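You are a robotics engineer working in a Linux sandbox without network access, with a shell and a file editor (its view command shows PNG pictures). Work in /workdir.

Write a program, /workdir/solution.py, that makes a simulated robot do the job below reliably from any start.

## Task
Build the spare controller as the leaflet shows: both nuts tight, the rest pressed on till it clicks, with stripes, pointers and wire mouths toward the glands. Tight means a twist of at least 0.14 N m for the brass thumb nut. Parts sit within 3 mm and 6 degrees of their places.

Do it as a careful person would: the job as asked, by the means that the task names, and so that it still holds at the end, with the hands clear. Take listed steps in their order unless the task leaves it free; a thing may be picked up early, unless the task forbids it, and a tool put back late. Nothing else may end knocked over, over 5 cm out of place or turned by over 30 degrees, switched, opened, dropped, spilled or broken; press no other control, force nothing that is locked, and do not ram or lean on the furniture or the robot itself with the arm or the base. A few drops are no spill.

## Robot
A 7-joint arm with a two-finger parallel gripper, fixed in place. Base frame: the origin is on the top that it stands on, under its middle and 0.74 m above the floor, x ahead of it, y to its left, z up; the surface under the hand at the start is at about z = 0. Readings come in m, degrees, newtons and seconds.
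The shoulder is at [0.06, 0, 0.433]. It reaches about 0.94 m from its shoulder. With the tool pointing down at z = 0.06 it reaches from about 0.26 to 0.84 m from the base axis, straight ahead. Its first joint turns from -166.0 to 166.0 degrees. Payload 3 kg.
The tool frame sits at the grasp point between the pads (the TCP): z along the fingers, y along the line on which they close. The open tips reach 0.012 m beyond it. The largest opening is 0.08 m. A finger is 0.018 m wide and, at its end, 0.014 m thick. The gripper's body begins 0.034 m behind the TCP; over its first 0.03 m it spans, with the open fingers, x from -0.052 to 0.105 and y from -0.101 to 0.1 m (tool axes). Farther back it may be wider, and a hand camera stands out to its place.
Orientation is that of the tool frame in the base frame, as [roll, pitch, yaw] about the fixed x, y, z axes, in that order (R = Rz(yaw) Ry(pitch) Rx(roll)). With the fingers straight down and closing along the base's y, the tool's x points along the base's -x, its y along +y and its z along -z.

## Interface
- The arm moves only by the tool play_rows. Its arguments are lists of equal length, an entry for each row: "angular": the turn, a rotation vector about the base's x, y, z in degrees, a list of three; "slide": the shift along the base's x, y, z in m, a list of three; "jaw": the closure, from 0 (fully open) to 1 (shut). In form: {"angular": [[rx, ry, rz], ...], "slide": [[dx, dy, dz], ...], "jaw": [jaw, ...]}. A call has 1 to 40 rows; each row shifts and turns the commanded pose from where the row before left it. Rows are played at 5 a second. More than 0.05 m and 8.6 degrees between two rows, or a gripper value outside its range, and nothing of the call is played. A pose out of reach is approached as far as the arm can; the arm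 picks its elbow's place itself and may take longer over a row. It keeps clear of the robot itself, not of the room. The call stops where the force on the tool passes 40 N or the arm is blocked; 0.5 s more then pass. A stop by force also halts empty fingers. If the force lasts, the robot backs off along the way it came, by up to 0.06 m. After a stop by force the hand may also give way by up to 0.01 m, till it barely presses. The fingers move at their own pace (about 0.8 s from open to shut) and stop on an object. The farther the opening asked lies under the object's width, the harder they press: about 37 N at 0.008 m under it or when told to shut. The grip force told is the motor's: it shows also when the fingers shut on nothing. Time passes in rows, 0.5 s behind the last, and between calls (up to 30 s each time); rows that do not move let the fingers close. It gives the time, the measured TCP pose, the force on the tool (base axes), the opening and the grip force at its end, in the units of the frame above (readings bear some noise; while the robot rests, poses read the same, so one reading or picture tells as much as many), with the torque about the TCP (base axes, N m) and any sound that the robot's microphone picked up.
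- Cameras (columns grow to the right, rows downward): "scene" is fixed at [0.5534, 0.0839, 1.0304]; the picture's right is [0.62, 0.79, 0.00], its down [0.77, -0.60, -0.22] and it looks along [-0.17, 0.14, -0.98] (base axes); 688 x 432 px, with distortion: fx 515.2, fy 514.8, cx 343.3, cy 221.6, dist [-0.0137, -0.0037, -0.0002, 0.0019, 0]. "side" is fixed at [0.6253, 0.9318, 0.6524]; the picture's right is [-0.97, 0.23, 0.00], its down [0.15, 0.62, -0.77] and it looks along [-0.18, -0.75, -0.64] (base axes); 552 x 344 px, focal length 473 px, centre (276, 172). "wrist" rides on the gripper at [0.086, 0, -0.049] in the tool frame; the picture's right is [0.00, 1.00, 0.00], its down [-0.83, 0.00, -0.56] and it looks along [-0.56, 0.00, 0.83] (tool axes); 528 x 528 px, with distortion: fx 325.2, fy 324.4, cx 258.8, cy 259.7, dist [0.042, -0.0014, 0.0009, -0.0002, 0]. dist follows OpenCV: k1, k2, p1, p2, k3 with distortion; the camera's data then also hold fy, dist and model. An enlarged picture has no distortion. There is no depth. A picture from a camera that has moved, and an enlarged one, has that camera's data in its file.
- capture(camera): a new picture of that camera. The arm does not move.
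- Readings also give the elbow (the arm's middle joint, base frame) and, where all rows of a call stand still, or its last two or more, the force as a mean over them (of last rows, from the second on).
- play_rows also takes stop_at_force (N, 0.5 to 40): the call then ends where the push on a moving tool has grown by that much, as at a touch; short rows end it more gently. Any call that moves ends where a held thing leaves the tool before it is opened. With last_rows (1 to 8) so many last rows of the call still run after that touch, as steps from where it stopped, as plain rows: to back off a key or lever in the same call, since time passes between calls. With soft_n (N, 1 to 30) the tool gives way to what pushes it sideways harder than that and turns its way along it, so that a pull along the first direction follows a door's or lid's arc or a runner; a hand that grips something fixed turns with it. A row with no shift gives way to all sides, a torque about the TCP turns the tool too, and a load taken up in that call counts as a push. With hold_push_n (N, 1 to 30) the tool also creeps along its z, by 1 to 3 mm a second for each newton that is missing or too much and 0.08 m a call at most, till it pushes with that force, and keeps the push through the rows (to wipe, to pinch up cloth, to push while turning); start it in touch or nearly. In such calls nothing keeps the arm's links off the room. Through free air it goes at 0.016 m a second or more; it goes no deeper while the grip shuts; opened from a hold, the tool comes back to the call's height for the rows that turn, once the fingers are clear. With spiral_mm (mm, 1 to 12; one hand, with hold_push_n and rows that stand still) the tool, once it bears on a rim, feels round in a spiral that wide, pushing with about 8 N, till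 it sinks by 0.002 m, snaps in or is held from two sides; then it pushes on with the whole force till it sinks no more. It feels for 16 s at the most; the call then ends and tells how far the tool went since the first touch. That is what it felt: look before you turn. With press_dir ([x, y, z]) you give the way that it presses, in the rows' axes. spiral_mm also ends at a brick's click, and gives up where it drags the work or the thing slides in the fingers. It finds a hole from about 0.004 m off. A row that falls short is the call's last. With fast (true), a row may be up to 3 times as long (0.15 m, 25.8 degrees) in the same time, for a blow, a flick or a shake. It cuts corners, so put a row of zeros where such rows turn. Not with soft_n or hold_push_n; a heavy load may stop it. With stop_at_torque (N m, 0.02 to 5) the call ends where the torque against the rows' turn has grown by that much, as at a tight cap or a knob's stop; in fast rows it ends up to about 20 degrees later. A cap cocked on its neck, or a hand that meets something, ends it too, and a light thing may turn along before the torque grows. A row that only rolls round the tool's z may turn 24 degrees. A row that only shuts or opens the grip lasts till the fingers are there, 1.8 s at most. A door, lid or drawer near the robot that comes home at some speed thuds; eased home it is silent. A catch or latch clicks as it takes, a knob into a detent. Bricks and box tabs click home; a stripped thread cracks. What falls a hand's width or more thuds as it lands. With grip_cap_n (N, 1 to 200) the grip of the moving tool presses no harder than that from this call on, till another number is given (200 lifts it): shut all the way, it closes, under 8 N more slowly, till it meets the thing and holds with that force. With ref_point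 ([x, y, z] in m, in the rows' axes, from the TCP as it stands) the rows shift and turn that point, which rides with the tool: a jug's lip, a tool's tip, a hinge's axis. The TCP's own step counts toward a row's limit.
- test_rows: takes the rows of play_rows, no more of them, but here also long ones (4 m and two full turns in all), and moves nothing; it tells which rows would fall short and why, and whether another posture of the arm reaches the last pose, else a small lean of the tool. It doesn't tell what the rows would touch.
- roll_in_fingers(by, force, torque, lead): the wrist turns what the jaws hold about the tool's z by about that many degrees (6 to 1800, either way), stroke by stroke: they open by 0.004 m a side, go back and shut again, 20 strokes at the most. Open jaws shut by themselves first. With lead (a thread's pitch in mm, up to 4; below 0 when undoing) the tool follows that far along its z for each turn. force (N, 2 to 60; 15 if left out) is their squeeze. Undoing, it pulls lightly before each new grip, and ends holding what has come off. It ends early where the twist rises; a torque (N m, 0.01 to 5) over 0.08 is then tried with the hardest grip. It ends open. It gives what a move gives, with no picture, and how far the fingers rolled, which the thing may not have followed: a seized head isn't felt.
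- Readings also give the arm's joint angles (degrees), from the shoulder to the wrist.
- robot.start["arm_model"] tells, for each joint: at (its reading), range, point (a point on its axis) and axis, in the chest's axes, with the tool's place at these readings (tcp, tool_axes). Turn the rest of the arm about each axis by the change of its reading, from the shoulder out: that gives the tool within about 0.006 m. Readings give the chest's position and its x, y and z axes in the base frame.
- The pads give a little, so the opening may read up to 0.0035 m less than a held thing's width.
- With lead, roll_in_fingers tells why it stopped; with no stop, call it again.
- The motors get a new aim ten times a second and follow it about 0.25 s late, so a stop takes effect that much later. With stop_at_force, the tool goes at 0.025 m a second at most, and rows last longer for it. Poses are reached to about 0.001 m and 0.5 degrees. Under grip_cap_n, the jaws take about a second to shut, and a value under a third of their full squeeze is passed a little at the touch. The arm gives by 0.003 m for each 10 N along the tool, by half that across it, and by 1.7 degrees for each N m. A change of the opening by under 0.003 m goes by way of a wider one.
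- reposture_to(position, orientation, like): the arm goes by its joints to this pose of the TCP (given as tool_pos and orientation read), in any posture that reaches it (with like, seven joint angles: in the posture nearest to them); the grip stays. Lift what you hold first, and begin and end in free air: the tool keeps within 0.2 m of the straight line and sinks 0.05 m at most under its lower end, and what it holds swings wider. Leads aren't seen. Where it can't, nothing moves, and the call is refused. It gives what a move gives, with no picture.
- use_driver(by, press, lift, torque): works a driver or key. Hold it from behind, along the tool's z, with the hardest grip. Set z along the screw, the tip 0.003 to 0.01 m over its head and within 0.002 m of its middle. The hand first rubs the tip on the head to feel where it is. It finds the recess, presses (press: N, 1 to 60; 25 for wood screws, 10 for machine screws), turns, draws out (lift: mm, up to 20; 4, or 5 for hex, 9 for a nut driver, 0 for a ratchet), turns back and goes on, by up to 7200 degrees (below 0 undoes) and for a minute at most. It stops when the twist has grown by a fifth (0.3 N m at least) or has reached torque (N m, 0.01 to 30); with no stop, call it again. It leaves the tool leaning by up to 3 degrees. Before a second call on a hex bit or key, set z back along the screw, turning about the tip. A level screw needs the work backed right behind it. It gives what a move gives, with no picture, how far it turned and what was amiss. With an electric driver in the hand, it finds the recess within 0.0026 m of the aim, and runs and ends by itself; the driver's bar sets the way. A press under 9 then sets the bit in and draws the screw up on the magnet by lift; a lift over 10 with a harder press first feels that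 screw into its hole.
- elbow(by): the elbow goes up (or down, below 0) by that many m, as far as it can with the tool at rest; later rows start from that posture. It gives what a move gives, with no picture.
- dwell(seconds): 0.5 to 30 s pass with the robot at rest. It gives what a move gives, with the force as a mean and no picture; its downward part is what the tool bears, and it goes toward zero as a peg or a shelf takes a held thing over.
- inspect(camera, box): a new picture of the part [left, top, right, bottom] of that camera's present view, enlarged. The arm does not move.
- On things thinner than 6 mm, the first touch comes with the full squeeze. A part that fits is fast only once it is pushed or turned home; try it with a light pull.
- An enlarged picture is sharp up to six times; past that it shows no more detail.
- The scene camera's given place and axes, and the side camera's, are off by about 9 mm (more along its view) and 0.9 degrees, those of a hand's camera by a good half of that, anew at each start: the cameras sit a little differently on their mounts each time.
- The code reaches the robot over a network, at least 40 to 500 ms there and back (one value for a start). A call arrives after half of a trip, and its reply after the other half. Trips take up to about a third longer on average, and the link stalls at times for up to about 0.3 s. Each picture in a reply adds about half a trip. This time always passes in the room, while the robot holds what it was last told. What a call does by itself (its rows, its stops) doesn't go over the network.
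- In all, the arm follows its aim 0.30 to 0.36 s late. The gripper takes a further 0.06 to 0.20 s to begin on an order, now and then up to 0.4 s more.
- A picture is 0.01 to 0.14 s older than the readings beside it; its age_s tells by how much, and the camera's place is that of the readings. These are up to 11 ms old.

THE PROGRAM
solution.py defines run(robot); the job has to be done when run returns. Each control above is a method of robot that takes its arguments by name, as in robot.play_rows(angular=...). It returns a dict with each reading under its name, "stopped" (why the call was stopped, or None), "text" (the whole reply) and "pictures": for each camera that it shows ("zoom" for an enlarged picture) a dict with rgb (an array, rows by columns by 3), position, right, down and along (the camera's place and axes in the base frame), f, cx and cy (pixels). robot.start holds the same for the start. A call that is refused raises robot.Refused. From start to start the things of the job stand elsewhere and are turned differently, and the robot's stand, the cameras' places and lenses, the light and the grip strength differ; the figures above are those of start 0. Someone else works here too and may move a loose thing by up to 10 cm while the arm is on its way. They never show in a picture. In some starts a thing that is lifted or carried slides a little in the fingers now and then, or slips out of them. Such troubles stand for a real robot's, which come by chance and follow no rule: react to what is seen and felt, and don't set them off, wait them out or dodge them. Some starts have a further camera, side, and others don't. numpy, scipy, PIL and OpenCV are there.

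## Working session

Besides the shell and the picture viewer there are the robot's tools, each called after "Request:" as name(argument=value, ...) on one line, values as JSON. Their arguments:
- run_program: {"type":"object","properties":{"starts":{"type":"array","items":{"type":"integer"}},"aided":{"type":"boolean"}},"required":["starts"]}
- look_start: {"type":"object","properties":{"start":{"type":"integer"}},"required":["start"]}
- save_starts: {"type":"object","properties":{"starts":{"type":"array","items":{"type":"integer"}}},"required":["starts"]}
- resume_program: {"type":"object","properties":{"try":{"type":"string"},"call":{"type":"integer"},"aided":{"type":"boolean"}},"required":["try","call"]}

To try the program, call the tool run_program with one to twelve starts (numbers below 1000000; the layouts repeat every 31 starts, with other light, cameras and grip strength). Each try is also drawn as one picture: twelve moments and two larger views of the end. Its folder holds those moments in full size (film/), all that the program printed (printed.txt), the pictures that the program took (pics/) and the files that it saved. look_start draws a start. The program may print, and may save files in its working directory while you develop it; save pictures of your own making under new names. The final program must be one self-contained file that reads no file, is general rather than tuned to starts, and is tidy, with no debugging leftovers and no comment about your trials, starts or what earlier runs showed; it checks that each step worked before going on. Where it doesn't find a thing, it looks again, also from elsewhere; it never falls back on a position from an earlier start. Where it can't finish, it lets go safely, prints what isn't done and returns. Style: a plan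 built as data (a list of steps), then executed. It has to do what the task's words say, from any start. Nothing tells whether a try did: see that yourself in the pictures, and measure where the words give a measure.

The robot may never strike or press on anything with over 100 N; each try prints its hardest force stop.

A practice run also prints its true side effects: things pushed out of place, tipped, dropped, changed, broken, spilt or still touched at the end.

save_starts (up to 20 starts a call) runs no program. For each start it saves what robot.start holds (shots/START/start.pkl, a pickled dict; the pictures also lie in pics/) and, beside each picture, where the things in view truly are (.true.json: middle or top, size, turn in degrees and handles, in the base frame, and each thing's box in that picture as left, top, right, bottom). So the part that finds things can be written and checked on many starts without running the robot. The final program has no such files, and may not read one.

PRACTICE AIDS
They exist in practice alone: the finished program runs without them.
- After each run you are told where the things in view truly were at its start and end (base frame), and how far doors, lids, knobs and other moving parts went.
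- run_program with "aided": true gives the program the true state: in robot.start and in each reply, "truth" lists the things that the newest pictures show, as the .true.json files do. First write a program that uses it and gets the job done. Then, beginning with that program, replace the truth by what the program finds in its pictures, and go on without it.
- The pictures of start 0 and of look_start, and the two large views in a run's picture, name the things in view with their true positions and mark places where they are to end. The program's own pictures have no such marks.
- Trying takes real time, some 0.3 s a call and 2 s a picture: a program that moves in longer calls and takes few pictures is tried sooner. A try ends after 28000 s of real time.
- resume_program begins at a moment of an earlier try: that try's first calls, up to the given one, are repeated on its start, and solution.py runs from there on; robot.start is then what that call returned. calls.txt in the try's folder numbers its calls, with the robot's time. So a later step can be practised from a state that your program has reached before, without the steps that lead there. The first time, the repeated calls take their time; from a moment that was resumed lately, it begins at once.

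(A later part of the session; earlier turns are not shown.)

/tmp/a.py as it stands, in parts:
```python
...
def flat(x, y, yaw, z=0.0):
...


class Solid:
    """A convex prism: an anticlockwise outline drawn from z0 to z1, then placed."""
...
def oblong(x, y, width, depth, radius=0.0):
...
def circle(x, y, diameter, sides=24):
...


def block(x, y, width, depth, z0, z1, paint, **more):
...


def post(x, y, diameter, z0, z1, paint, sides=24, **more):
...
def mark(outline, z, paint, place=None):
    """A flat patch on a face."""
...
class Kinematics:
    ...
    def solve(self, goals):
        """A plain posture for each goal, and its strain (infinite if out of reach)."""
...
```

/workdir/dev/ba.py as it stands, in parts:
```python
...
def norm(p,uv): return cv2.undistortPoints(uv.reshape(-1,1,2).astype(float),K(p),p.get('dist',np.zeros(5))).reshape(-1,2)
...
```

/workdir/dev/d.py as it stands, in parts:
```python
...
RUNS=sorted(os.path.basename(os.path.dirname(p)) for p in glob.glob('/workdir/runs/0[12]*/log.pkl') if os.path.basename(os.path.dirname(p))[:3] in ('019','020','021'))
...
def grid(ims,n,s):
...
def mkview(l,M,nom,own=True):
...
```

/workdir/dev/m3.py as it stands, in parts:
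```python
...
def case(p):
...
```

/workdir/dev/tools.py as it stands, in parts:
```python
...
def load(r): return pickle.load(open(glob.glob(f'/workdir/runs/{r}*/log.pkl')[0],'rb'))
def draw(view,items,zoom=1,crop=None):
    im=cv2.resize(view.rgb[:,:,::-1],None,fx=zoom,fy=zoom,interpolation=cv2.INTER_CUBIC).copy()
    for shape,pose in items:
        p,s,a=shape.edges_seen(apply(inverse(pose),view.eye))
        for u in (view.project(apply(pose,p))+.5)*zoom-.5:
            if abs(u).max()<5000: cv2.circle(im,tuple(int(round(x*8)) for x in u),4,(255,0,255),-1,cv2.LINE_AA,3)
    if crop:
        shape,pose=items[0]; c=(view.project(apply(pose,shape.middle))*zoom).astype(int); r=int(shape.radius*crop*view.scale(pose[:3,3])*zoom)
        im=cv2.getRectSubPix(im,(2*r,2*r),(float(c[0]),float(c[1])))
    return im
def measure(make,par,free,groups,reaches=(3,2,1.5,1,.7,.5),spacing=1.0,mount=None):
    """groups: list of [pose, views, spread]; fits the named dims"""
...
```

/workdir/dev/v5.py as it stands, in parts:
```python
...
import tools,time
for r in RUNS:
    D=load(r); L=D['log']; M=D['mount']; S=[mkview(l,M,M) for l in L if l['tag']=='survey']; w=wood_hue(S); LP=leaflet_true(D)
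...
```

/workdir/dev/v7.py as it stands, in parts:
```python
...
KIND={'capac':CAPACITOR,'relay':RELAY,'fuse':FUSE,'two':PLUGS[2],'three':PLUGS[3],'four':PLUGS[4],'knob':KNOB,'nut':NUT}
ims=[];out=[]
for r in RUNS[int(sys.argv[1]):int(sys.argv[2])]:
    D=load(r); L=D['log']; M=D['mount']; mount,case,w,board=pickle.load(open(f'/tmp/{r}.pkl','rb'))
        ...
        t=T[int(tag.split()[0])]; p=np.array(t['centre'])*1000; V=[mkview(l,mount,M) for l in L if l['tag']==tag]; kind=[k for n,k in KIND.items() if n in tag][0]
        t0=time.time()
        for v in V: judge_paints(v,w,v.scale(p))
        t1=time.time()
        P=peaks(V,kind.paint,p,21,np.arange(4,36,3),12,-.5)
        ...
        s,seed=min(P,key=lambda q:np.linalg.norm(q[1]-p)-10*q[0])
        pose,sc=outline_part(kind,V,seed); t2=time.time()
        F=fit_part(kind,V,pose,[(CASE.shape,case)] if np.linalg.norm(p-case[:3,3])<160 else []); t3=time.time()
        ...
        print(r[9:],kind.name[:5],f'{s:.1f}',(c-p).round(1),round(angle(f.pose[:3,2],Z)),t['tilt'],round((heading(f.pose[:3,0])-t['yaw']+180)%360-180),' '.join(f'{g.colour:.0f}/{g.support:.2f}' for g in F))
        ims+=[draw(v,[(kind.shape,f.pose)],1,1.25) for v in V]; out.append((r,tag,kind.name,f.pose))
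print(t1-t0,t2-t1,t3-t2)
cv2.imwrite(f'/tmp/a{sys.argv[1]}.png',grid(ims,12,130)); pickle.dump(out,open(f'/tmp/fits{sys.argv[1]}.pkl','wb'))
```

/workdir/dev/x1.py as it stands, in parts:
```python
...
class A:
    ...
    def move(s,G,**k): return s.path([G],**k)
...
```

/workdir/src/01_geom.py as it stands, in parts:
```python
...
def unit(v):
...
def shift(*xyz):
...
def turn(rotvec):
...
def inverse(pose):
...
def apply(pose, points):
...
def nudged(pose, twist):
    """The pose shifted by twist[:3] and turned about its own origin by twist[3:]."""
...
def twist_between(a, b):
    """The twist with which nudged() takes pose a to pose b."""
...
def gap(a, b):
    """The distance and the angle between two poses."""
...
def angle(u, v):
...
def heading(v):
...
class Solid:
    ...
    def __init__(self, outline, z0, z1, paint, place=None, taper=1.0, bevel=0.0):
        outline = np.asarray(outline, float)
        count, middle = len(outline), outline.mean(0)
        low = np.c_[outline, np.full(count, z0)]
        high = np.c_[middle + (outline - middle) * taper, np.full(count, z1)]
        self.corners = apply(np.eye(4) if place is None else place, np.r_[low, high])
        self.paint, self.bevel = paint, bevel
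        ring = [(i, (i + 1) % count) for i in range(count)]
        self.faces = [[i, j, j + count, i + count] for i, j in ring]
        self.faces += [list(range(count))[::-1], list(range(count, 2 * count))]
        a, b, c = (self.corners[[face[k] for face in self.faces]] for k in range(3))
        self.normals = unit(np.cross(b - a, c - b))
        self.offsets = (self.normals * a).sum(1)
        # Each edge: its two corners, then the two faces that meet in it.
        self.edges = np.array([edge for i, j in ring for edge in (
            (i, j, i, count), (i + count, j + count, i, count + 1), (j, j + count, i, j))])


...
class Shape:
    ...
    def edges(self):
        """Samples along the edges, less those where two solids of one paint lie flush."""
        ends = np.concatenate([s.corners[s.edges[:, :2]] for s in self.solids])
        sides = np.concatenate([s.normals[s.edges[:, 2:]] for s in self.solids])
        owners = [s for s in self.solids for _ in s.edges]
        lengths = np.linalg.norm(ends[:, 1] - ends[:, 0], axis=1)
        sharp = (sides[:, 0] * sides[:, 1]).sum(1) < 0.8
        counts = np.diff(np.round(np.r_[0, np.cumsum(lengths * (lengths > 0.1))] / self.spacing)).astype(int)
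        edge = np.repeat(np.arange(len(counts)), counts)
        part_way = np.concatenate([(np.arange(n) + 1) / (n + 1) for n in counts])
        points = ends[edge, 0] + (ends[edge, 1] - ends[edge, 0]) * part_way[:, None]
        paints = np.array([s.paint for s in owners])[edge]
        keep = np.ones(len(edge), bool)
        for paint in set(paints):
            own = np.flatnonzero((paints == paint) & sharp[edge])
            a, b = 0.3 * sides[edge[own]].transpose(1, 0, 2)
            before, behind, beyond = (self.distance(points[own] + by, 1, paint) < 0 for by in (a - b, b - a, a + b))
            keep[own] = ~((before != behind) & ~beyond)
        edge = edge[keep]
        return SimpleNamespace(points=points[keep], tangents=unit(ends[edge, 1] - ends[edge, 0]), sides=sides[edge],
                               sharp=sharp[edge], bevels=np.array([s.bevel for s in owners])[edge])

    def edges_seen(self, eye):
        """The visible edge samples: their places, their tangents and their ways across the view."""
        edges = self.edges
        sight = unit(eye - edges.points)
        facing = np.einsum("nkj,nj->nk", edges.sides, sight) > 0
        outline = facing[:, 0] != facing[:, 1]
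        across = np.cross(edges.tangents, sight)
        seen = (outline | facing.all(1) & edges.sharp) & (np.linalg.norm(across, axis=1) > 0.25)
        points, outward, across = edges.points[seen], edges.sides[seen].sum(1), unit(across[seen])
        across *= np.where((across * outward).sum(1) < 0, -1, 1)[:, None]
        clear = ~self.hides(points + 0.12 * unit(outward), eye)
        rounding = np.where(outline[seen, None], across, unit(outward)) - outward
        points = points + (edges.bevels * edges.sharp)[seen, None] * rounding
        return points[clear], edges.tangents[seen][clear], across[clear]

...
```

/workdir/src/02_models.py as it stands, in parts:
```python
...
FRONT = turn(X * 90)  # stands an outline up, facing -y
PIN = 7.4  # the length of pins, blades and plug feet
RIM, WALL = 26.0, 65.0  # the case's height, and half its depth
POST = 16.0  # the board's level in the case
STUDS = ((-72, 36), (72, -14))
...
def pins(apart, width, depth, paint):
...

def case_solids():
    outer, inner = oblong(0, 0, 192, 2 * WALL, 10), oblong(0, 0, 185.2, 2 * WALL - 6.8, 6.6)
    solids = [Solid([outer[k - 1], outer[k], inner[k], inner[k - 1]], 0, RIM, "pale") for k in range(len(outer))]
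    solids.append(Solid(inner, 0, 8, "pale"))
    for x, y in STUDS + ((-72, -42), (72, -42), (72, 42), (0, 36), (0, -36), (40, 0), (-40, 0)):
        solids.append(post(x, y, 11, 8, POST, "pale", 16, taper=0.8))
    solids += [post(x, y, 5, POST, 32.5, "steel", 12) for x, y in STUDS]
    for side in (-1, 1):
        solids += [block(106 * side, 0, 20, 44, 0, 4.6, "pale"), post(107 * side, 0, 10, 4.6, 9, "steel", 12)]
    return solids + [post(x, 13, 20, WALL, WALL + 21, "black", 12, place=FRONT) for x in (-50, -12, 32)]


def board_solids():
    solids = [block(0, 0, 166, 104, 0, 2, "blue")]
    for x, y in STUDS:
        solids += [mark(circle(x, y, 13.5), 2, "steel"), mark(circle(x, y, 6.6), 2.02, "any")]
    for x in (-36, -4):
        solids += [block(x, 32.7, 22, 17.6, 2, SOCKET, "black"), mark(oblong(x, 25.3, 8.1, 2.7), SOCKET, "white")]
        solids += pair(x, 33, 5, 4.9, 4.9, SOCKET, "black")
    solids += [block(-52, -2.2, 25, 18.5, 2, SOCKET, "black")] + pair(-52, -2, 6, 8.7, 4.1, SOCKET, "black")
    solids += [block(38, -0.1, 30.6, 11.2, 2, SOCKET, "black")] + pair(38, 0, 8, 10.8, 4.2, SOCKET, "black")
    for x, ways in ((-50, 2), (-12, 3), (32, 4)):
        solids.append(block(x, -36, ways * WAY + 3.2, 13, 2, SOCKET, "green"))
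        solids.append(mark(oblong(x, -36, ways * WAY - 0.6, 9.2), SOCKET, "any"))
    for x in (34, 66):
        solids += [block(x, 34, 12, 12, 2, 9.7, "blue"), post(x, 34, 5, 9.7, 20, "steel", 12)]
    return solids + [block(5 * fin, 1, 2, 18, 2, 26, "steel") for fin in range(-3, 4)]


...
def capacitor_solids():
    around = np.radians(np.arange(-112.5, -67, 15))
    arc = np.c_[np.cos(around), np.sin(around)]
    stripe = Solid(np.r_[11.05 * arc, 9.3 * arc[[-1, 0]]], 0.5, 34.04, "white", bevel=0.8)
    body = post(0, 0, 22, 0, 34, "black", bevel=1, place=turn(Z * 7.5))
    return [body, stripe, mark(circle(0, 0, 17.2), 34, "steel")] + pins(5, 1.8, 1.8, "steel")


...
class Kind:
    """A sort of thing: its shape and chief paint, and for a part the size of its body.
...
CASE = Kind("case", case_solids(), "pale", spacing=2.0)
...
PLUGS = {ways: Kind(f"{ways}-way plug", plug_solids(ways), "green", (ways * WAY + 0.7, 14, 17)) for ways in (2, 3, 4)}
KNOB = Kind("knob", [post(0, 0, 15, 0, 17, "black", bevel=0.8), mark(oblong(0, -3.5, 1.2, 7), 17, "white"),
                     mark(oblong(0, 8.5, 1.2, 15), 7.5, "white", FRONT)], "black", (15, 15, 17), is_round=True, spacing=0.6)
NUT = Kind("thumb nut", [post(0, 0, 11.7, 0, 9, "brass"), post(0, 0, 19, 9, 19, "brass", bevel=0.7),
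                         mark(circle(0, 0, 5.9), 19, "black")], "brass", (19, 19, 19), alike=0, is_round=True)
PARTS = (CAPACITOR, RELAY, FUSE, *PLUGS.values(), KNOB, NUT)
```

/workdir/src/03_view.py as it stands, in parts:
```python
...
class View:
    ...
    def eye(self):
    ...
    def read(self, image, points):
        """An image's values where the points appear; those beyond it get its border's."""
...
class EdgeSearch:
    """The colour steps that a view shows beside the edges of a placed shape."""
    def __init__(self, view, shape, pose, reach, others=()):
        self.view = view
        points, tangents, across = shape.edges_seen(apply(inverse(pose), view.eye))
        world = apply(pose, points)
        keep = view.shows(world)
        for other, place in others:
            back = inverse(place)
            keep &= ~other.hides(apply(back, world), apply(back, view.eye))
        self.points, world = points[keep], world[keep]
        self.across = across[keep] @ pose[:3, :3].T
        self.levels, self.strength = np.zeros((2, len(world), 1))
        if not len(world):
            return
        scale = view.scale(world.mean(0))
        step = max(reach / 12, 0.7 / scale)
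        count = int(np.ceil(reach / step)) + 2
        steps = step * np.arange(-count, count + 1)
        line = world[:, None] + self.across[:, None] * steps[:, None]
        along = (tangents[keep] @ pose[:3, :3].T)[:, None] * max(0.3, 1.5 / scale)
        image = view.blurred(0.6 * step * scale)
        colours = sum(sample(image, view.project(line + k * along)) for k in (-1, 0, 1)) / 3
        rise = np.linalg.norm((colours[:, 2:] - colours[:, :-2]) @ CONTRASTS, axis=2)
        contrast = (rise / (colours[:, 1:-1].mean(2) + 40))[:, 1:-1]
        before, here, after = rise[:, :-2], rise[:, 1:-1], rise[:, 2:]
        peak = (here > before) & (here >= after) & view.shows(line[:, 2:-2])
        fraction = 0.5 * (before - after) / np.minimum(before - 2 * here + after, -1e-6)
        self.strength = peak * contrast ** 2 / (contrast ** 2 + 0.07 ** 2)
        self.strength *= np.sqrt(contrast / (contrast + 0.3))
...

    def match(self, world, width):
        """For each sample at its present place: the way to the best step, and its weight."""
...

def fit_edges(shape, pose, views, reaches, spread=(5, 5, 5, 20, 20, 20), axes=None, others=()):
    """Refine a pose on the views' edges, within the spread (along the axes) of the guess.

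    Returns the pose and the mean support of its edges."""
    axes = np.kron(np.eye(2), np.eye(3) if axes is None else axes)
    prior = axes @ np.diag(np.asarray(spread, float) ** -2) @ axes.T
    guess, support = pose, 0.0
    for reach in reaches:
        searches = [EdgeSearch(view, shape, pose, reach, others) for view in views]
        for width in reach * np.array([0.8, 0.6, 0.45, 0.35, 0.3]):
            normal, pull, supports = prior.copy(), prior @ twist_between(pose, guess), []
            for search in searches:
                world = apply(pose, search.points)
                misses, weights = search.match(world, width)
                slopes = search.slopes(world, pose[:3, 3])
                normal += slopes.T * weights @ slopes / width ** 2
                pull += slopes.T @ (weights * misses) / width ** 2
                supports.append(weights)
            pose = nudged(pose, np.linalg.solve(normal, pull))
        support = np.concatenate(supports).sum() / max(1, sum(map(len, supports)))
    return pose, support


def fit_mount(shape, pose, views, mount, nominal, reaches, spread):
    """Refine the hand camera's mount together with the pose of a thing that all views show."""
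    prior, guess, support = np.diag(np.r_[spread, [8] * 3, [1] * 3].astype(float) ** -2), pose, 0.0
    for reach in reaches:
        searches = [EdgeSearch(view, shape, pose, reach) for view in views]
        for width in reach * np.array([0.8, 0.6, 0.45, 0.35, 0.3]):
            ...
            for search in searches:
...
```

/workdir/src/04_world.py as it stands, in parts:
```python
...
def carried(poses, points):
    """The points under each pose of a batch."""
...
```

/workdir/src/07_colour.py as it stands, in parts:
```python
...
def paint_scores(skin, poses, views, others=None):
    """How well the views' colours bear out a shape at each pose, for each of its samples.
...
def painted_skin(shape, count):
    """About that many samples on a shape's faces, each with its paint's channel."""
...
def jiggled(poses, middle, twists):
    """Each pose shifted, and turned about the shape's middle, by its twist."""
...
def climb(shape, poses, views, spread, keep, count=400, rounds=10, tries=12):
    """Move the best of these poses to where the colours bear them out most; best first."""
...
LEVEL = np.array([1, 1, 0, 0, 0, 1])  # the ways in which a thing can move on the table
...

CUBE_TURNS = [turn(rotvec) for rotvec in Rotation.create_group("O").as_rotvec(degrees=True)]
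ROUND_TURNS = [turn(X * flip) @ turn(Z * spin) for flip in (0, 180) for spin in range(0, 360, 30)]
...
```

View /tmp/a4.png

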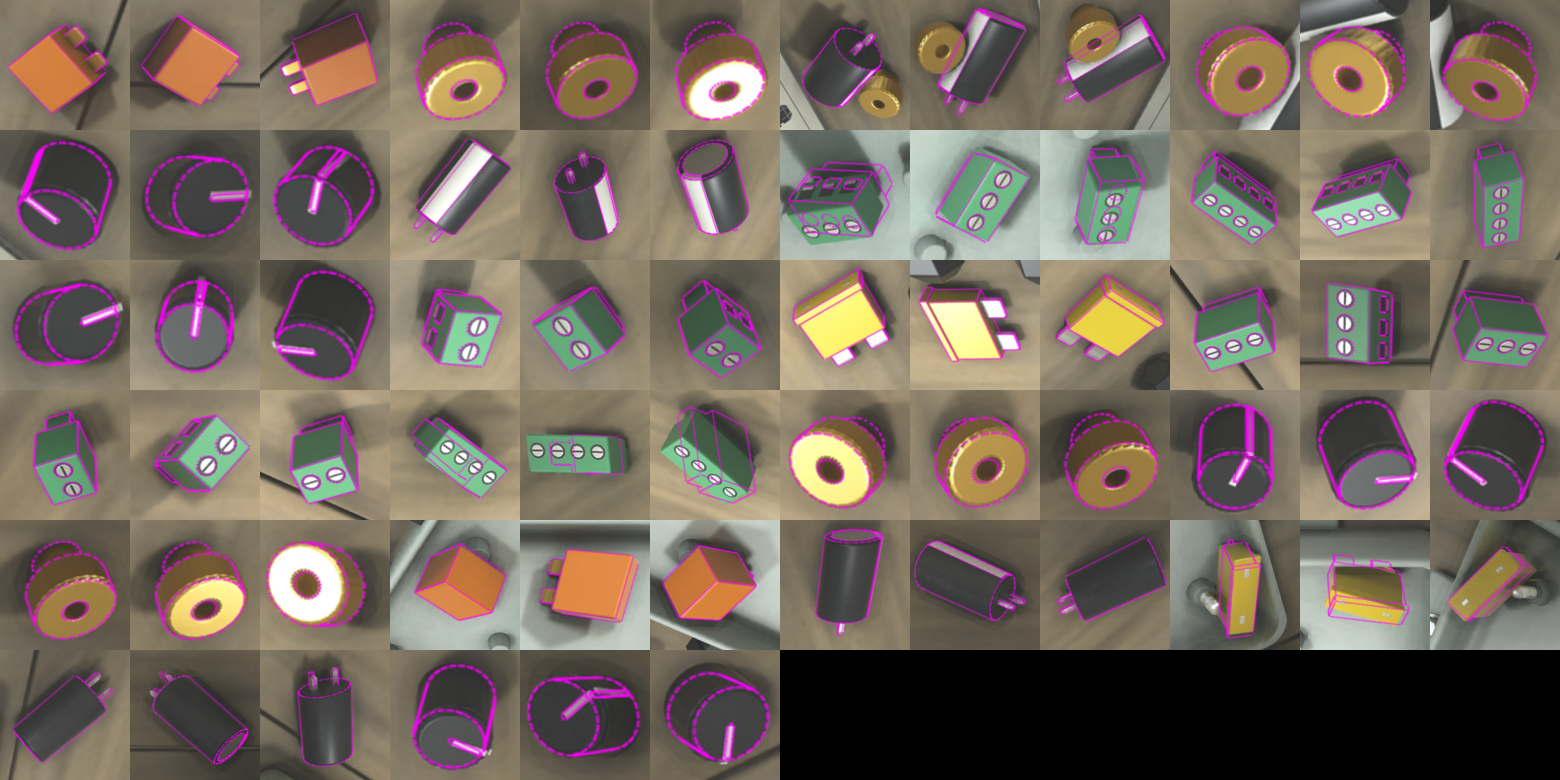

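```bash
cd /workdir; python - <<'E'
s=open('src/01_geom.py').read()
s=s.replace("""        self.paint, self.bevel = paint, bevel
""","""        self.paint, self.bevel = paint, bevel
        self.shade = {"white": 1, "black": -1}.get(paint, 0) * (z1 - z0 < 0.1)  # of a mark against its face
""")
s=s.replace("""sharp=sharp[edge], bevels=np.array([s.bevel for s in owners])[edge])""","""sharp=sharp[edge], bevels=np.array([s.bevel for s in owners])[edge],
                               shades=np.array([s.shade for s in owners])[edge])""")
s=s.replace('''their places, their tangents and their ways across the view."""''','''their places, tangents, ways outward across the view and shades."""''')
s=s.replace("""        across *= np.where((across * outward).sum(1) < 0, -1, 1)[:, None]
""","""        sideways = np.where(edges.shades[seen, None], edges.sides[seen, 0], outward)
        across *= np.where((across * sideways).sum(1) < 0, -1, 1)[:, None]
""")
s=s.replace("edges.tangents[seen][clear], across[clear]","edges.tangents[seen][clear], across[clear], edges.shades[seen][clear]")
open('src/01_geom.py','w').write(s)
s=open('src/03_view.py').read()
s=s.replace("points, tangents, across = shape","points, tangents, across, shades = shape")
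s=s.replace("""        fraction = 0.5""","""        peak &= (colours[:, 3:-1] - colours[:, 1:-3]).sum(2) * shades[keep, None] <= 0
        fraction = 0.5""")
a=s.index("def fit_edges"); b=s.index("def fit_mount")
s=s[:a]+'''def fit_edges(shape, pose, views, reaches, spread=(5, 5, 5, 20, 20, 20), axes=None, others=()):
    """Refine a pose on the views' edges, within the spread (along the axes) of the guess.

    Each view may be shifted a little against the rest. Returns the pose and its edges' mean support."""
    axes = np.kron(np.eye(2), np.eye(3) if axes is None else axes)
    prior = axes @ np.diag(np.asarray(spread, float) ** -2) @ axes.T
    guess, support, offsets = pose, 0.0, np.zeros((len(views), 3))
    for reach in reaches:
        searches = [EdgeSearch(view, shape, shift(by) @ pose, reach, others) for view, by in zip(views, offsets)]
        for width in reach * np.array([0.8, 0.6, 0.45, 0.35, 0.3]):
            stiffness = np.repeat([0.03 * len(search.points) / width ** 2 + 10 for search in searches], 3)
            normal = np.diag(np.r_[np.zeros(6), stiffness])
            normal[:6, :6] = prior
            pull, supports = np.r_[prior @ twist_between(pose, guess), -stiffness * offsets.ravel()], []
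            for search, by, own in zip(searches, offsets, np.eye(len(views))):
                world = apply(pose, search.points) + by
                misses, weights = search.match(world, width)
                slopes = np.c_[search.slopes(world, pose[:3, 3]), np.kron(own, search.across)]
                normal += slopes.T * weights @ slopes / width ** 2
                pull += slopes.T @ (weights * misses) / width ** 2
                supports.append(weights)
            step = np.linalg.solve(normal, pull)
            pose, offsets = nudged(pose, step[:6]), offsets + step[6:].reshape(-1, 3)
        support = np.concatenate(supports).sum() / max(1, sum(map(len, supports)))
    return pose, support


'''+s[b:]
open('src/03_view.py','w').write(s)
s=open('src/07_colour.py').read()
a=s.index("CUBE_TURNS =")
s=s[:a]+'''CUBE_TURNS = np.array([turn(rotvec) for rotvec in Rotation.create_group("O").as_rotvec(degrees=True)])
ROUND_TURNS = np.array([turn(X * flip) @ turn(Z * spin) for flip in (0, 180) for spin in range(0, 360, 30)])
FACE_TURNS = np.array([turn(Z * yaw) @ cube for yaw in range(0, 90, 15) for cube in CUBE_TURNS])
ANY_TURNS = np.array([turn(rotvec) for rotvec in Rotation.random(500, 0).as_rotvec(degrees=True)])


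def unlikeness(kind, a, b):
    """The least angle between two poses of a part, allowing for its symmetry."""
    if not kind.alike:
        return angle(a[:3, 2], b[:3, 2])
    return min(gap(a @ turn(Z * spin), b)[1] for spin in range(0, 360, kind.alike))


def distinct(kind, poses, count, apart=25):
    chosen = []
    for pose in poses:
        if len(chosen) < count and all(unlikeness(kind, pose, other) > apart for other in chosen):
            chosen.append(pose)
    return chosen


def guess_part(kind, views, place, ground):
    """Poses near a place that the colours bear out, resting on the ground or any way up, and the best score."""
    shape, spread = kind.shape, np.array([2.5, 2.5, 2.5, 14, 14, 14])
    resting = shift(place) @ FACE_TURNS @ shift(-kind.centre)
    resting[:, 2, 3] += ground - carried(resting, shape.corners)[..., 2].min(1)
    resting, scores = climb(shape, resting, views, spread * LEVEL, (70, 12), 300, 9, 8)
    free = np.r_[resting, shift(place) @ ANY_TURNS @ shift(-kind.centre)]
    free, more = climb(shape, free, views, spread, (80, 6), 300, 14, 10)
    return distinct(kind, resting, 3), distinct(kind, free, 2), max(scores[0], more[0])


def settled(kind, pose):
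    """The pose set exactly on a face or flank if it nearly lies so, and the ways it may then still move."""
    up = pose[2, :3]
    rests = [Z, -Z, unit(up * (1, 1, 0))] if kind.is_round else [*np.eye(3), *-np.eye(3)]
    rest = max(rests, key=lambda rest: rest @ up)
    if angle(rest, up) > 7:
        return None, None
    by = unit(np.cross(pose[:3, :3] @ rest, Z)) * angle(rest, up)
    rolls = kind.is_round and rest[2] == 0
    return jiggled(pose[None], kind.centre, np.r_[0, 0, 0, by][None])[0], (1, 1, 1, 10 if rolls else 1e-3, 1e-3, 10)


def judge_part(kind, views, pose, others, ground):
    """A part's pose refined on its edges, with how well it fits."""
    shape = kind.shape
    fits = [(*fit_edges(shape, pose, views, (2, 1.3, 0.9), (2, 2, 2, 10, 10, 10), others=others), 1.0)]
    rest, spread = settled(kind, fits[0][0])
    if rest is not None and abs(apply(rest, shape.corners)[:, 2].min() - ground) < 2.5:
        axes = turn(Z * heading(rest[:3, 2]))[:3, :3]
        fits.append((*fit_edges(shape, rest, views, (1.3, 0.9), spread, axes, others), 1.3))
    pose, support, trust = max(fits, key=lambda fit: fit[1] * fit[2])
    trust *= 0.6 if apply(pose, shape.corners)[:, 2].min() < ground - 3 else 1
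    colour = paint_scores(painted_skin(shape, 5000), [pose], views, [(shape, None), *others]).sum()
    return SimpleNamespace(kind=kind, pose=pose, support=support, colour=colour, worth=colour * np.sqrt(support * trust))


def find_part(kinds, views, place, others, ground):
    """The best fits of parts of these kinds near a place; best first."""
    guesses, fits = {kind: guess_part(kind, views, place, ground) for kind in kinds}, []
    for kind, (resting, free, score) in guesses.items():
        if score > max(0, 0.8 * max(guess[2] for guess in guesses.values())):
            first = [judge_part(kind, views, pose, others, ground) for pose in distinct(kind, resting + free, 5, 8)]
            best = max(first, key=lambda fit: fit.worth).pose
            turned = best @ shift(kind.centre) @ (ROUND_TURNS if kind.is_round else CUBE_TURNS) @ shift(-kind.centre)
            turned = climb(kind.shape, turned, views, np.array([0.6, 0.6, 0.6, 3, 3, 3]), (24, 8), 1200, 5, 8)[0]
            fits += first + [judge_part(kind, views, pose, others, ground)
                             for pose in distinct(kind, [best, *turned], 4, 12)[1:]]
    return sorted(fits, key=lambda fit: -fit.worth)
'''
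open('src/07_colour.py','w').write(s)
s=open('dev/tools.py').read().replace("p,s,a=shape.edges_seen","p,s,a,_=shape.edges_seen"); open('dev/tools.py','w').write(s)
s=open('dev/v7.py').read()
a=s.index("        pose,sc="); b=s.index("        ims+=")
s=s[:a]+'''        ground=8*(np.abs(apply(inverse(case),seed)[:2])<(93,62)).all()
        F=find_part([k for k in PARTS if k.paint==kind.paint],V,seed,[(CASE.shape,case)] if np.linalg.norm(p-case[:3,3])<160 else [],ground); t3=t2=time.time()
        f=F[0]; c=apply(f.pose,f.kind.shape.middle); g=[g for g in F if g.kind is not f.kind or unlikeness(f.kind,f.pose,g.pose)>20]
        dy=(heading(f.pose[:3,0])-t['yaw']+180)%360-180; dy=0 if kind is NUT else (dy+90)%180-90 if kind.alike==180 else dy; dt=angle(f.pose[:3,2],Z)-t['tilt']
        bad=f.kind is not kind or np.linalg.norm(c-p-(0,0,.6))>1.9 or abs(dy)>3 or abs(dt)>2.5
        stats.append((kind.name,*(c-p),dy,dt,f.support,f.colour,g[0].worth/f.worth if g else 0))
        if not bad: out.append((r,tag,kind.name,f.pose)); continue
        print(r[9:],kind.name[:5],f.kind.name[:5],f'{s:.1f}',(c-p).round(1),round(angle(f.pose[:3,2],Z)),t['tilt'],round(dy),' '.join(f'{g.colour:.0f}/{g.support:.2f}/{g.worth:.0f}' for g in [f]+g[:1]))
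'''+s[b:]
s=s.replace("ims=[];out=[]","ims=[];out=[];stats=[]").replace("print(t1-t0,t2-t1,t3-t2)","pickle.dump(stats,open(f'/tmp/stats{sys.argv[1]}.pkl','wb')); print(t1-t0,t2-t1)").replace("[(kind.shape,f.pose)]","[(f.kind.shape,f.pose)]").replace("; out.append((r,tag,kind.name,f.pose))\npickle","\npickle")
open('dev/v7.py','w').write(s)
E
cat > dev/st.py <<'E'
import pickle,sys,numpy as np
np.set_printoptions(precision=2,suppress=True,linewidth=200)
S=sum((pickle.load(open(f'/tmp/stats{a}.pkl','rb')) for a in sys.argv[1:]),[])
for k in sorted({s[0] for s in S}):
    A=np.array([s[1:] for s in S if s[0]==k]); print(k[:5],np.median(A[:,:3],0),'yaw',np.abs(A[:,3]).mean().round(1),'sup',np.percentile(A[:,5],[0,50]),'col',np.percentile(A[:,6],[0,50]).round(),'2nd',np.percentile(A[:,7],[50,100]))
E
export OMP_NUM_THREADS=1 OPENBLAS_NUM_THREADS=1; time (python dev/v7.py 0 5 > /tmp/o1 & python dev/v7.py 5 10 >/tmp/o2; wait); cat /tmp/o1 /tmp/o2; python dev/st.py 0 5
```

```text
64 knob knob 1.4 [-0.9 -0.5  1.1] 0 0 -5 576/0.29/353 538/0.30/334
64 knob knob 1.3 [-1.3 -0.3  0. ] 180 0 -59 479/0.25/275 485/0.24/270
65 relay relay 1.8 [0.5 0.8 0.2] 90 90 -38 1580/0.40/1135 1469/0.32/941
65 knob knob 1.6 [-0.1  0.5 -0.2] 0 0 -7 596/0.27/350 566/0.27/338
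67 knob knob 1.3 [ 1.1 -1.1 -1.2] 180 0 151 454/0.30/285 463/0.28/278
68 knob knob 1.3 [0.2 0.6 0.4] 0 0 -5 498/0.27/298 498/0.25/285
0.7154853343963623 2.4649295806884766
69 knob knob 1.5 [ 0.2 -1.4  0.7] 0 0 11 581/0.27/344 564/0.26/329
70 knob knob 1.4 [ 0.4 -0.2  0.1] 180 0 30 456/0.30/283 464/0.26/269
70 knob knob 1.4 [ 0.6 -0.5  0.4] 0 0 4 527/0.29/321 500/0.27/294
71 knob knob 1.3 [ 0.7 -0.4 -0. ] 0 0 -13 449/0.30/279 426/0.30/265
71 knob knob 1.3 [-0.6 -0.2  1.2] 0 0 -4 453/0.29/279 425/0.22/226
73 knob knob 1.7 [0.1 0.4 0.1] 0 0 4 654/0.24/364 638/0.23/348
73 knob knob 1.3 [0.6 0.7 0. ] 0 0 9 524/0.30/325 499/0.28/301
0.7641811370849609 0.9682183265686035
2-way [0.05 0.05 0.93] yaw 0.4 sup [0.33 0.41] col [727. 783.] 2nd [0.72 0.75]
3-way [ 0.01 -0.31  0.7 ] yaw 0.4 sup [0.34 0.42] col [ 986. 1124.] 2nd [0.67 0.73]
4-way [ 0.04 -0.14  0.79] yaw 0.3 sup [0.35 0.44] col [1267. 1369.] 2nd [0.71 0.75]
capac [-0.06 -0.23  0.49] yaw 0.3 sup [0.27 0.38] col [1044. 1340.] 2nd [0.76 0.99]
fuse [-0.01 -0.16  0.89] yaw 0.2 sup [0.39 0.47] col [ 788. 1315.] 2nd [0.5  0.57]
knob [ 0.23 -0.17  0.15] yaw 15.6 sup [0.21 0.28] col [449. 542.] 2nd [0.95 0.98]
relay [-0.04  0.04  0.63] yaw 4.1 sup [0.38 0.42] col [ 968. 1642.] 2nd [0.76 0.95]
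thumb [ 0.04 -0.05  0.1 ] yaw 0.0 sup [0.32 0.37] col [219. 517.] 2nd [0.   0.88]
real	4m34.728s
user	8m50.779s
sys	0m4.616s
```

```bash
cd /workdir; cat > dev/v8.py <<'E'
from d import *
import tools
def make(p):
    outer, inner = oblong(0, 0, p['L'], p['W'], p['r']), oblong(0, 0, p['l'], p['w'], p['ri'])
    s=[Solid([outer[k - 1], outer[k], inner[k], inner[k - 1]], p['z0'], p['rim'], "pale") for k in range(len(outer))]
    s.append(Solid(inner, p['z0'], 8, "pale"))
    for x, y in STUDS + ((-72, -42), (72, -42), (72, 42), (0, 36), (0, -36), (40, 0), (-40, 0)): s.append(post(x, y, p['pd'], 8, p['ph'], "pale", 16, taper=p['pt']/p['pd']))
    s += [post(x, y, 5, 15, p['sh'], "steel", 12) for x, y in STUDS]
    for side in (-1, 1): s += [block((p['lug']+94)/2 * side, 0, p['lug']-94, p['lw'], 0, p['lh'], "pale"), post(p['bx'] * side, 0, p['bd'], 4, p['bh'], "steel", 12)]
    return s + [post(x, p['gz'], p['gd'], 64, p['gl'], "black", 12, place=FRONT) for x in (-50, -12, 32)]
par=dict(L=192,W=130,r=10,l=185.2,w=123.2,ri=6.6,z0=0.5,rim=26,pd=11,pt=8.8,ph=16,sh=31.5,lug=116,lw=44,lh=4.6,bx=107,bd=10,bh=9,gz=13,gd=20,gl=84)
G=[]
for r in ('019_start65','019_start69','019_start72','019_start73','019_start71'):
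    D=load(r); L=D['log']; M=D['mount']; mount,case,w,board=pickle.load(open(f'/tmp/{r}.pkl','rb'))
    V=[mkview(l,mount,M) for l in L if l['tag']=='case']
    for v in V: v.pose=shift(0,0,-.6)@v.pose
    G.append([case,V,(1,1,1e-3,1e-3,1e-3,1)])
measure(make,par,par.keys(),G,(2,1.5,1,.7),2.0)
ims=[]
for r in RUNS[:6]:
    ims+=[l['pic']['rgb'][200:330,200:330,::-1] for l in load(r)['log'] if 'knob' in l['tag']][:4]
cv2.imwrite('/tmp/a.png',grid([cv2.resize(i,None,fx=2,fy=2,interpolation=cv2.INTER_CUBIC) for i in ims],8,195))
E
python dev/v8.py
```

```text
L=191.70 W=129.80 r=9.16 l=185.19 w=123.22 ri=6.70 z0=3.13 rim=25.44 pd=11.04 pt=8.77 ph=15.83 sh=29.26 lug=115.91 lw=43.41 lh=4.33 bx=107.37 bd=8.73 bh=9.25? gz=13.76 gd=18.54 gl=83.00 support 0.26
   pose [409.62 334.98  -0.  ] [-0.   -0.    0.06]
   pose [459.9  234.43  -0.  ] [-0.    0.    0.05]
   pose [619.04 144.47   0.  ] [  -0.     -0.   -134.98]
   pose [310.07 335.24  -0.  ] [-0.    0.    0.11]
   pose [409.61 284.29  -0.  ] [ 0.    0.   -0.01]
```

View /tmp/a.png

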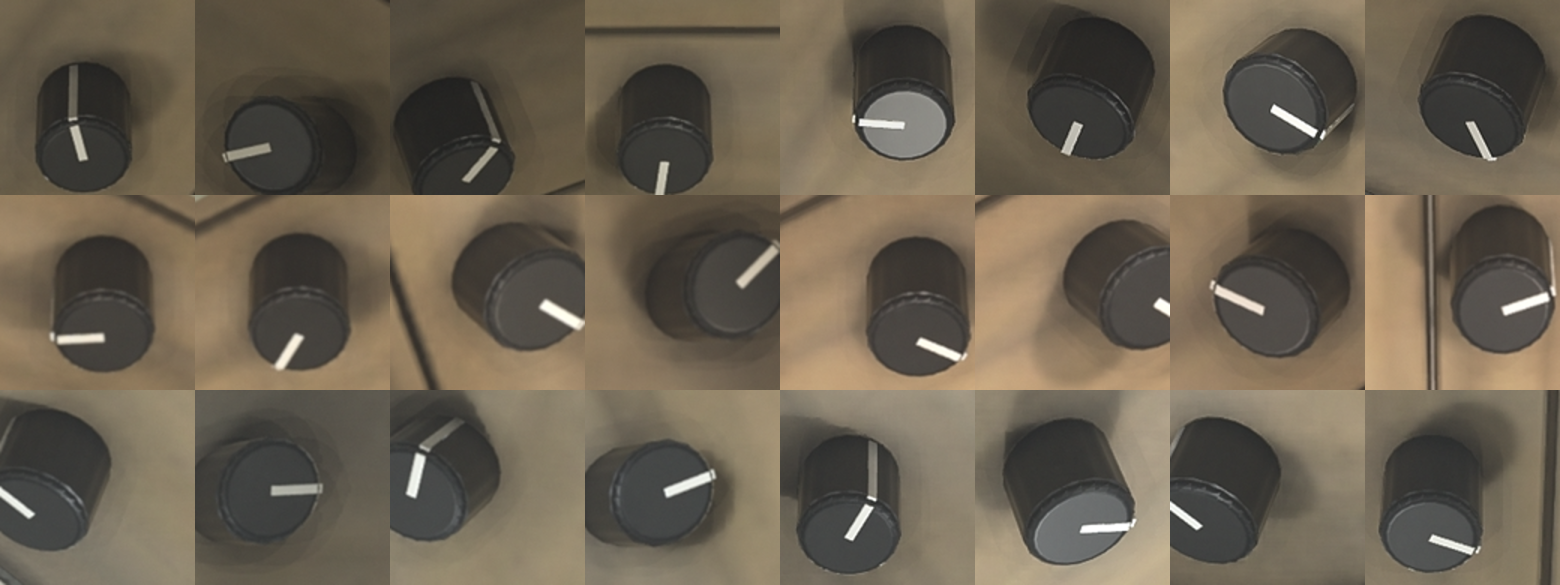

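```bash
cd /workdir; python - <<'E'
s=open('src/02_models.py').read()
a=s.index("def case_solids"); b=s.index("def board_solids")
s=s[:a]+'''def case_solids():
    outer, inner = oblong(0, 0, 191.7, 129.8, 9.2), oblong(0, 0, 185.2, 123.2, 6.7)
    solids = [Solid([outer[k - 1], outer[k], inner[k], inner[k - 1]], 3, RIM, "pale") for k in range(len(outer))]
    solids.append(Solid(inner, 3, FLOOR, "pale"))
    for x, y in STUDS + ((-72, -42), (72, -42), (72, 42), (0, 36), (0, -36), (40, 0), (-40, 0)):
        solids.append(post(x, y, 11, FLOOR, POST - 0.2, "pale", 16, taper=0.8))
    solids += [post(x, y, 5, POST - 1, 30.5, "steel", 12) for x, y in STUDS]
    for side in (-1, 1):
        solids += [block(105 * side, 0, 22, 43.4, 0, 4.3, "pale"), post(107.4 * side, 0, 8.7, 4, 9, "steel", 12)]
    return solids + [post(x, 13.7, 19, WALL - 1, WALL + 18.5, "black", 12, place=FRONT) for x in (-50, -12, 32)]


'''+s[b:]
s=s.replace("RIM, WALL = 26.0, 65.0  # the case's height, and half its depth","FLOOR, RIM, WALL = 8.0, 25.5, 65.0  # the case's inner level, its height, and half its depth")
open('src/02_models.py','w').write(s)
E
cat > dev/v9.py <<'E'
from d import *
ims=[]
for r in ('019_start71','019_start69'):
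    D=load(r); L=D['log']; M=D['mount']; mount,case,w,board=pickle.load(open(f'/tmp/{r}.pkl','rb'))
    T=sorted(D['things'],key=lambda t:heading(t['centre']))
    for tag in dict.fromkeys(l['tag'] for l in L if 'knob' in l['tag']):
        t=T[int(tag.split()[0])]; p=np.array(t['centre'])*1000; V=[mkview(l,mount,M) for l in L if l['tag']==tag]
        for d in (0,8,-8):
            pose=flat(*p[:2],t['yaw']+d,.6); pose,s=fit_edges(KNOB.shape,pose,V,(2,1.3,.9),(1,1,1,1e-3,1e-3,10)); print(round(heading(pose[:3,0])-t['yaw'],1),round(s,2),end=' | ')
            if d==0: ims+=[draw(v,[(KNOB.shape,pose)],3,1.1) for v in V]
        print()
cv2.imwrite('/tmp/a.png',grid(ims,6,250))
E
python dev/v9.py
```

```text
-11.9 0.3 | -11.9 0.3 | -12.1 0.3 | 
4.1 0.27 | 4.5 0.28 | 0.3 0.27 | 
3.1 0.32 | 3.2 0.32 | 2.8 0.31 | 
0.4 0.27 | 8.5 0.26 | -0.1 0.27 | 
```

View /tmp/a.png

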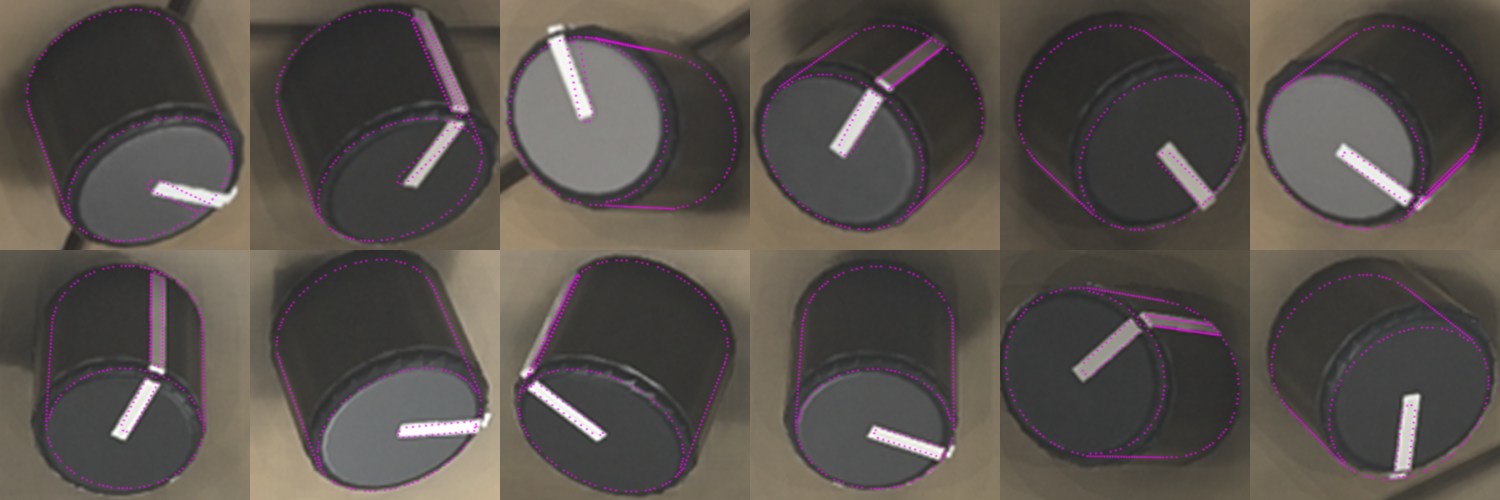

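```bash
cd /workdir; cat > dev/v10.py <<'E'
from d import *
F=pickle.load(open('/tmp/fits0.pkl','rb'))+pickle.load(open('/tmp/fits5.pkl','rb'))
def groups(name,n,spread):
    G=[]
    for r,tag,k,pose in [f for f in F if f[2]==name][:n]:
        D=load(r); M=D['mount']; mount,case,w,board=pickle.load(open(f'/tmp/{r}.pkl','rb'))
        if np.linalg.norm(pose[:3,3]-case[:3,3])<120: continue
        G.append([pose,[mkview(l,mount,M) for l in D['log'] if l['tag']==tag],spread])
    return G
up=(1,1,1,1e-3,1e-3,5)
def knob(p): return [post(0,0,p['d'],0,p['h1'],'black',32,taper=p['d1']/p['d']),post(0,0,p['d2'],p['h1']-1,p['h'],'black',32),mark(oblong(0,-(p['a']+p['b'])/2,p['w'],p['b']-p['a']),p['h'],'white'),mark(oblong(0,(p['c']+p['e'])/2,p['w'],p['e']-p['c']),p['f'],'white',FRONT)]
par=dict(d=15.8,d1=15.8,h1=15.6,d2=13.6,h=17,a=0,b=7,w=1.3,c=1,e=16,f=8.1); measure(knob,par,par,groups('knob',7,up),(1,.7,.5,.4),.5)
def nut(p): return [post(0,0,p['d'],p['z0'],p['h1']+.5,'brass'),post(0,0,p['D'],p['h1'],p['h'],'brass',32,bevel=.7),mark(circle(0,0,p['hole']),p['h'],'black')]
par=dict(d=11.7,z0=0,h1=9,D=19,h=19,hole=5.9); measure(nut,par,['d','h1','D','h','hole'],groups('thumb nut',7,up),(1,.7,.5,.4),.6)
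def cap(p):
    around = np.radians(-90+p['ha']*np.linspace(-1,1,4)); arc = np.c_[np.cos(around), np.sin(around)]
    return [post(0,0,p['d'],0,p['h'],'black',bevel=1,place=turn(Z*7.5)),Solid(np.r_[p['sr']*arc,p['si']*arc[[-1,0]]],p['s0'],p['s1'],'white',bevel=.3),mark(circle(0,0,p['t']),p['h'],'steel')]+[block(s*p['pa'],0,p['pw'],p['pw'],-p['pl'],0,'steel') for s in (-1,1)]
par=dict(d=22,h=34,ha=22.5,sr=11.3,si=9.3,s0=.5,s1=34.04,t=17.2,pa=5,pw=1.8,pl=7.4); measure(cap,par,par,groups('capacitor',10,(1,1,1,3,3,3)),(1,.7,.5,.4),.8)
E
python dev/v10.py | grep -v pose
```

```text
d=16.35 d1=16.12 h1=15.28 d2=14.53 h=16.62 a=-0.13 b=7.27 w=1.57 c=0.89? e=16.25 f=8.25 support 0.27
d=11.57 h1=8.87 D=18.79 h=19.11 hole=5.67 support 0.24
d=21.79 h=34.03 ha=26.44 sr=11.21 si=9.14 s0=0.91 s1=34.13 t=17.32 pa=5.00 pw=2.10 pl=6.68 support 0.36
```

```bash
cd /workdir; python - <<'E'
s=open('src/02_models.py').read()
a=s.index('KNOB = Kind'); b=s.index('NUT = Kind')
s=s[:a]+'''KNOB = Kind("knob", [post(0, 0, 16.2, 0, 15.3, "black"), post(0, 0, 14.4, 14, 16.8, "black"),
                     mark(oblong(0, -3.6, 1.5, 7.3), 16.8, "white"), mark(oblong(0, 8.5, 1.5, 15), 8.2, "white", FRONT)],
            "black", (15.6, 15.6, 16.8), is_round=True, spacing=0.6)
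'''+s[b:]
s=s.replace("np.radians(np.arange(-112.5, -67, 15))","np.radians(np.linspace(-116, -64, 4))").replace("Solid(np.r_[11.05 * arc, 9.3 * arc[[-1, 0]]], 0.5, 34.04, \"white\", bevel=0.8)","Solid(np.r_[11.2 * arc, 9.2 * arc[[-1, 0]]], 0.9, 34.1, \"white\", bevel=0.3)").replace("post(0, 0, 22, 0, 34,","post(0, 0, 21.8, 0, 34,").replace("pins(5, 1.8, 1.8","pins(5, 2, 2").replace("post(0, 0, 19, 9, 19,","post(0, 0, 18.8, 9, 19,")
open('src/02_models.py','w').write(s)
s=open('src/07_colour.py').read()
a=s.index("            turned = best @"); b=s.index("            fits += first")
s=s[:a]+'''            turned = best @ shift(kind.centre) @ (ROUND_TURNS if kind.is_round else CUBE_TURNS) @ shift(-kind.centre)
            jitter = np.array([0.3, 0.3, 0.3, 1, 1, 1]) * (1 if kind.is_round else 3)
            turned = climb(kind.shape, turned, views, jitter, (24, 12), 2500, 3, 6)[0]
'''+s[b:]
s=s.replace("for spin in range(0, 360, 30)])","for spin in range(0, 360, 5)])")
open('src/07_colour.py','w').write(s)
s=open('dev/v5.py').read().replace("for r in RUNS:","for r in RUNS[int(sys.argv[1]):int(sys.argv[2])]:"); open('dev/v5.py','w').write(s)
s=open('dev/v7.py').read().replace("        t0=time.time()\n","        t0=time.time()\n        if len(sys.argv)>3 and not any(x in tag for x in sys.argv[3:]): continue\n"); open('dev/v7.py','w').write(s)
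E
export OMP_NUM_THREADS=1 OPENBLAS_NUM_THREADS=1; (python dev/v5.py 0 5 >/tmp/o1;  python dev/v7.py 0 5 knob capac nut >> /tmp/o1) & (python dev/v5.py 5 10 >/tmp/o2; python dev/v7.py 5 10 knob capac nut >>/tmp/o2); wait; cat /tmp/o1 /tmp/o2 | cut -c1-150; python dev/st.py 0 5
```

```text
64 knob knob 1.3 [-0.9 -0.1 -0.4] 180 0 -71 509/0.36/349 502/0.36/345
-2.573042631149292 2.5564723014831543
70 knob knob 1.4 [ 0.5 -0.7 -0.9] 180 0 180 470/0.50/379 475/0.46/367
73 knob knob 1.3 [ 0.8  1.  -0.5] 180 0 -179 498/0.46/385 496/0.38/350
0.741473913192749 1.316066026687622
capac [-0.07 -0.27  0.58] yaw 0.3 sup [0.35 0.45] col [1165. 1479.] 2nd [0.72 0.98]
knob [ 0.14 -0.14  0.62] yaw 21.8 sup [0.33 0.42] col [470. 584.] 2nd [0.92 0.99]
thumb [ 0.06 -0.03  0.06] yaw 0.0 sup [0.31 0.37] col [222. 517.] 2nd [0.58 0.83]Traceback (most recent call last):
  File "/workdir/dev/v5.py", line 10, in <module>
    for v in C: judge_paints(v,w,v.scale(pose0[:3,3]))
                ~~~~~~~~~~~~^^^^^^^^^^^^^^^^^^^^^^^^^^
  File "/workdir/src/07_colour.py", line 43, in judge_paints
    coarse = cv2.resize(40 * tone[..., 2], None, fx=0.25 / scale, fy=0.25 / scale, interpolation=cv2.INTER_AREA)
cv2.error: OpenCV(4.12.0) /io/opencv/modules/imgproc/src/resize.cpp:4214: error: (-215:Assertion failed) !dsize.empty() in function 'resize'

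Traceback (most recent call last):
  File "/workdir/dev/v5.py", line 10, in <module>
    for v in C: judge_paints(v,w,v.scale(pose0[:3,3]))
                ~~~~~~~~~~~~^^^^^^^^^^^^^^^^^^^^^^^^^^
  File "/workdir/src/07_colour.py", line 43, in judge_paints
    coarse = cv2.resize(40 * tone[..., 2], None, fx=0.25 / scale, fy=0.25 / scale, interpolation=cv2.INTER_AREA)
cv2.error: OpenCV(4.12.0) /io/opencv/modules/imgproc/src/resize.cpp:4214: error: (-215:Assertion failed) !dsize.empty() in function 'resize'
```

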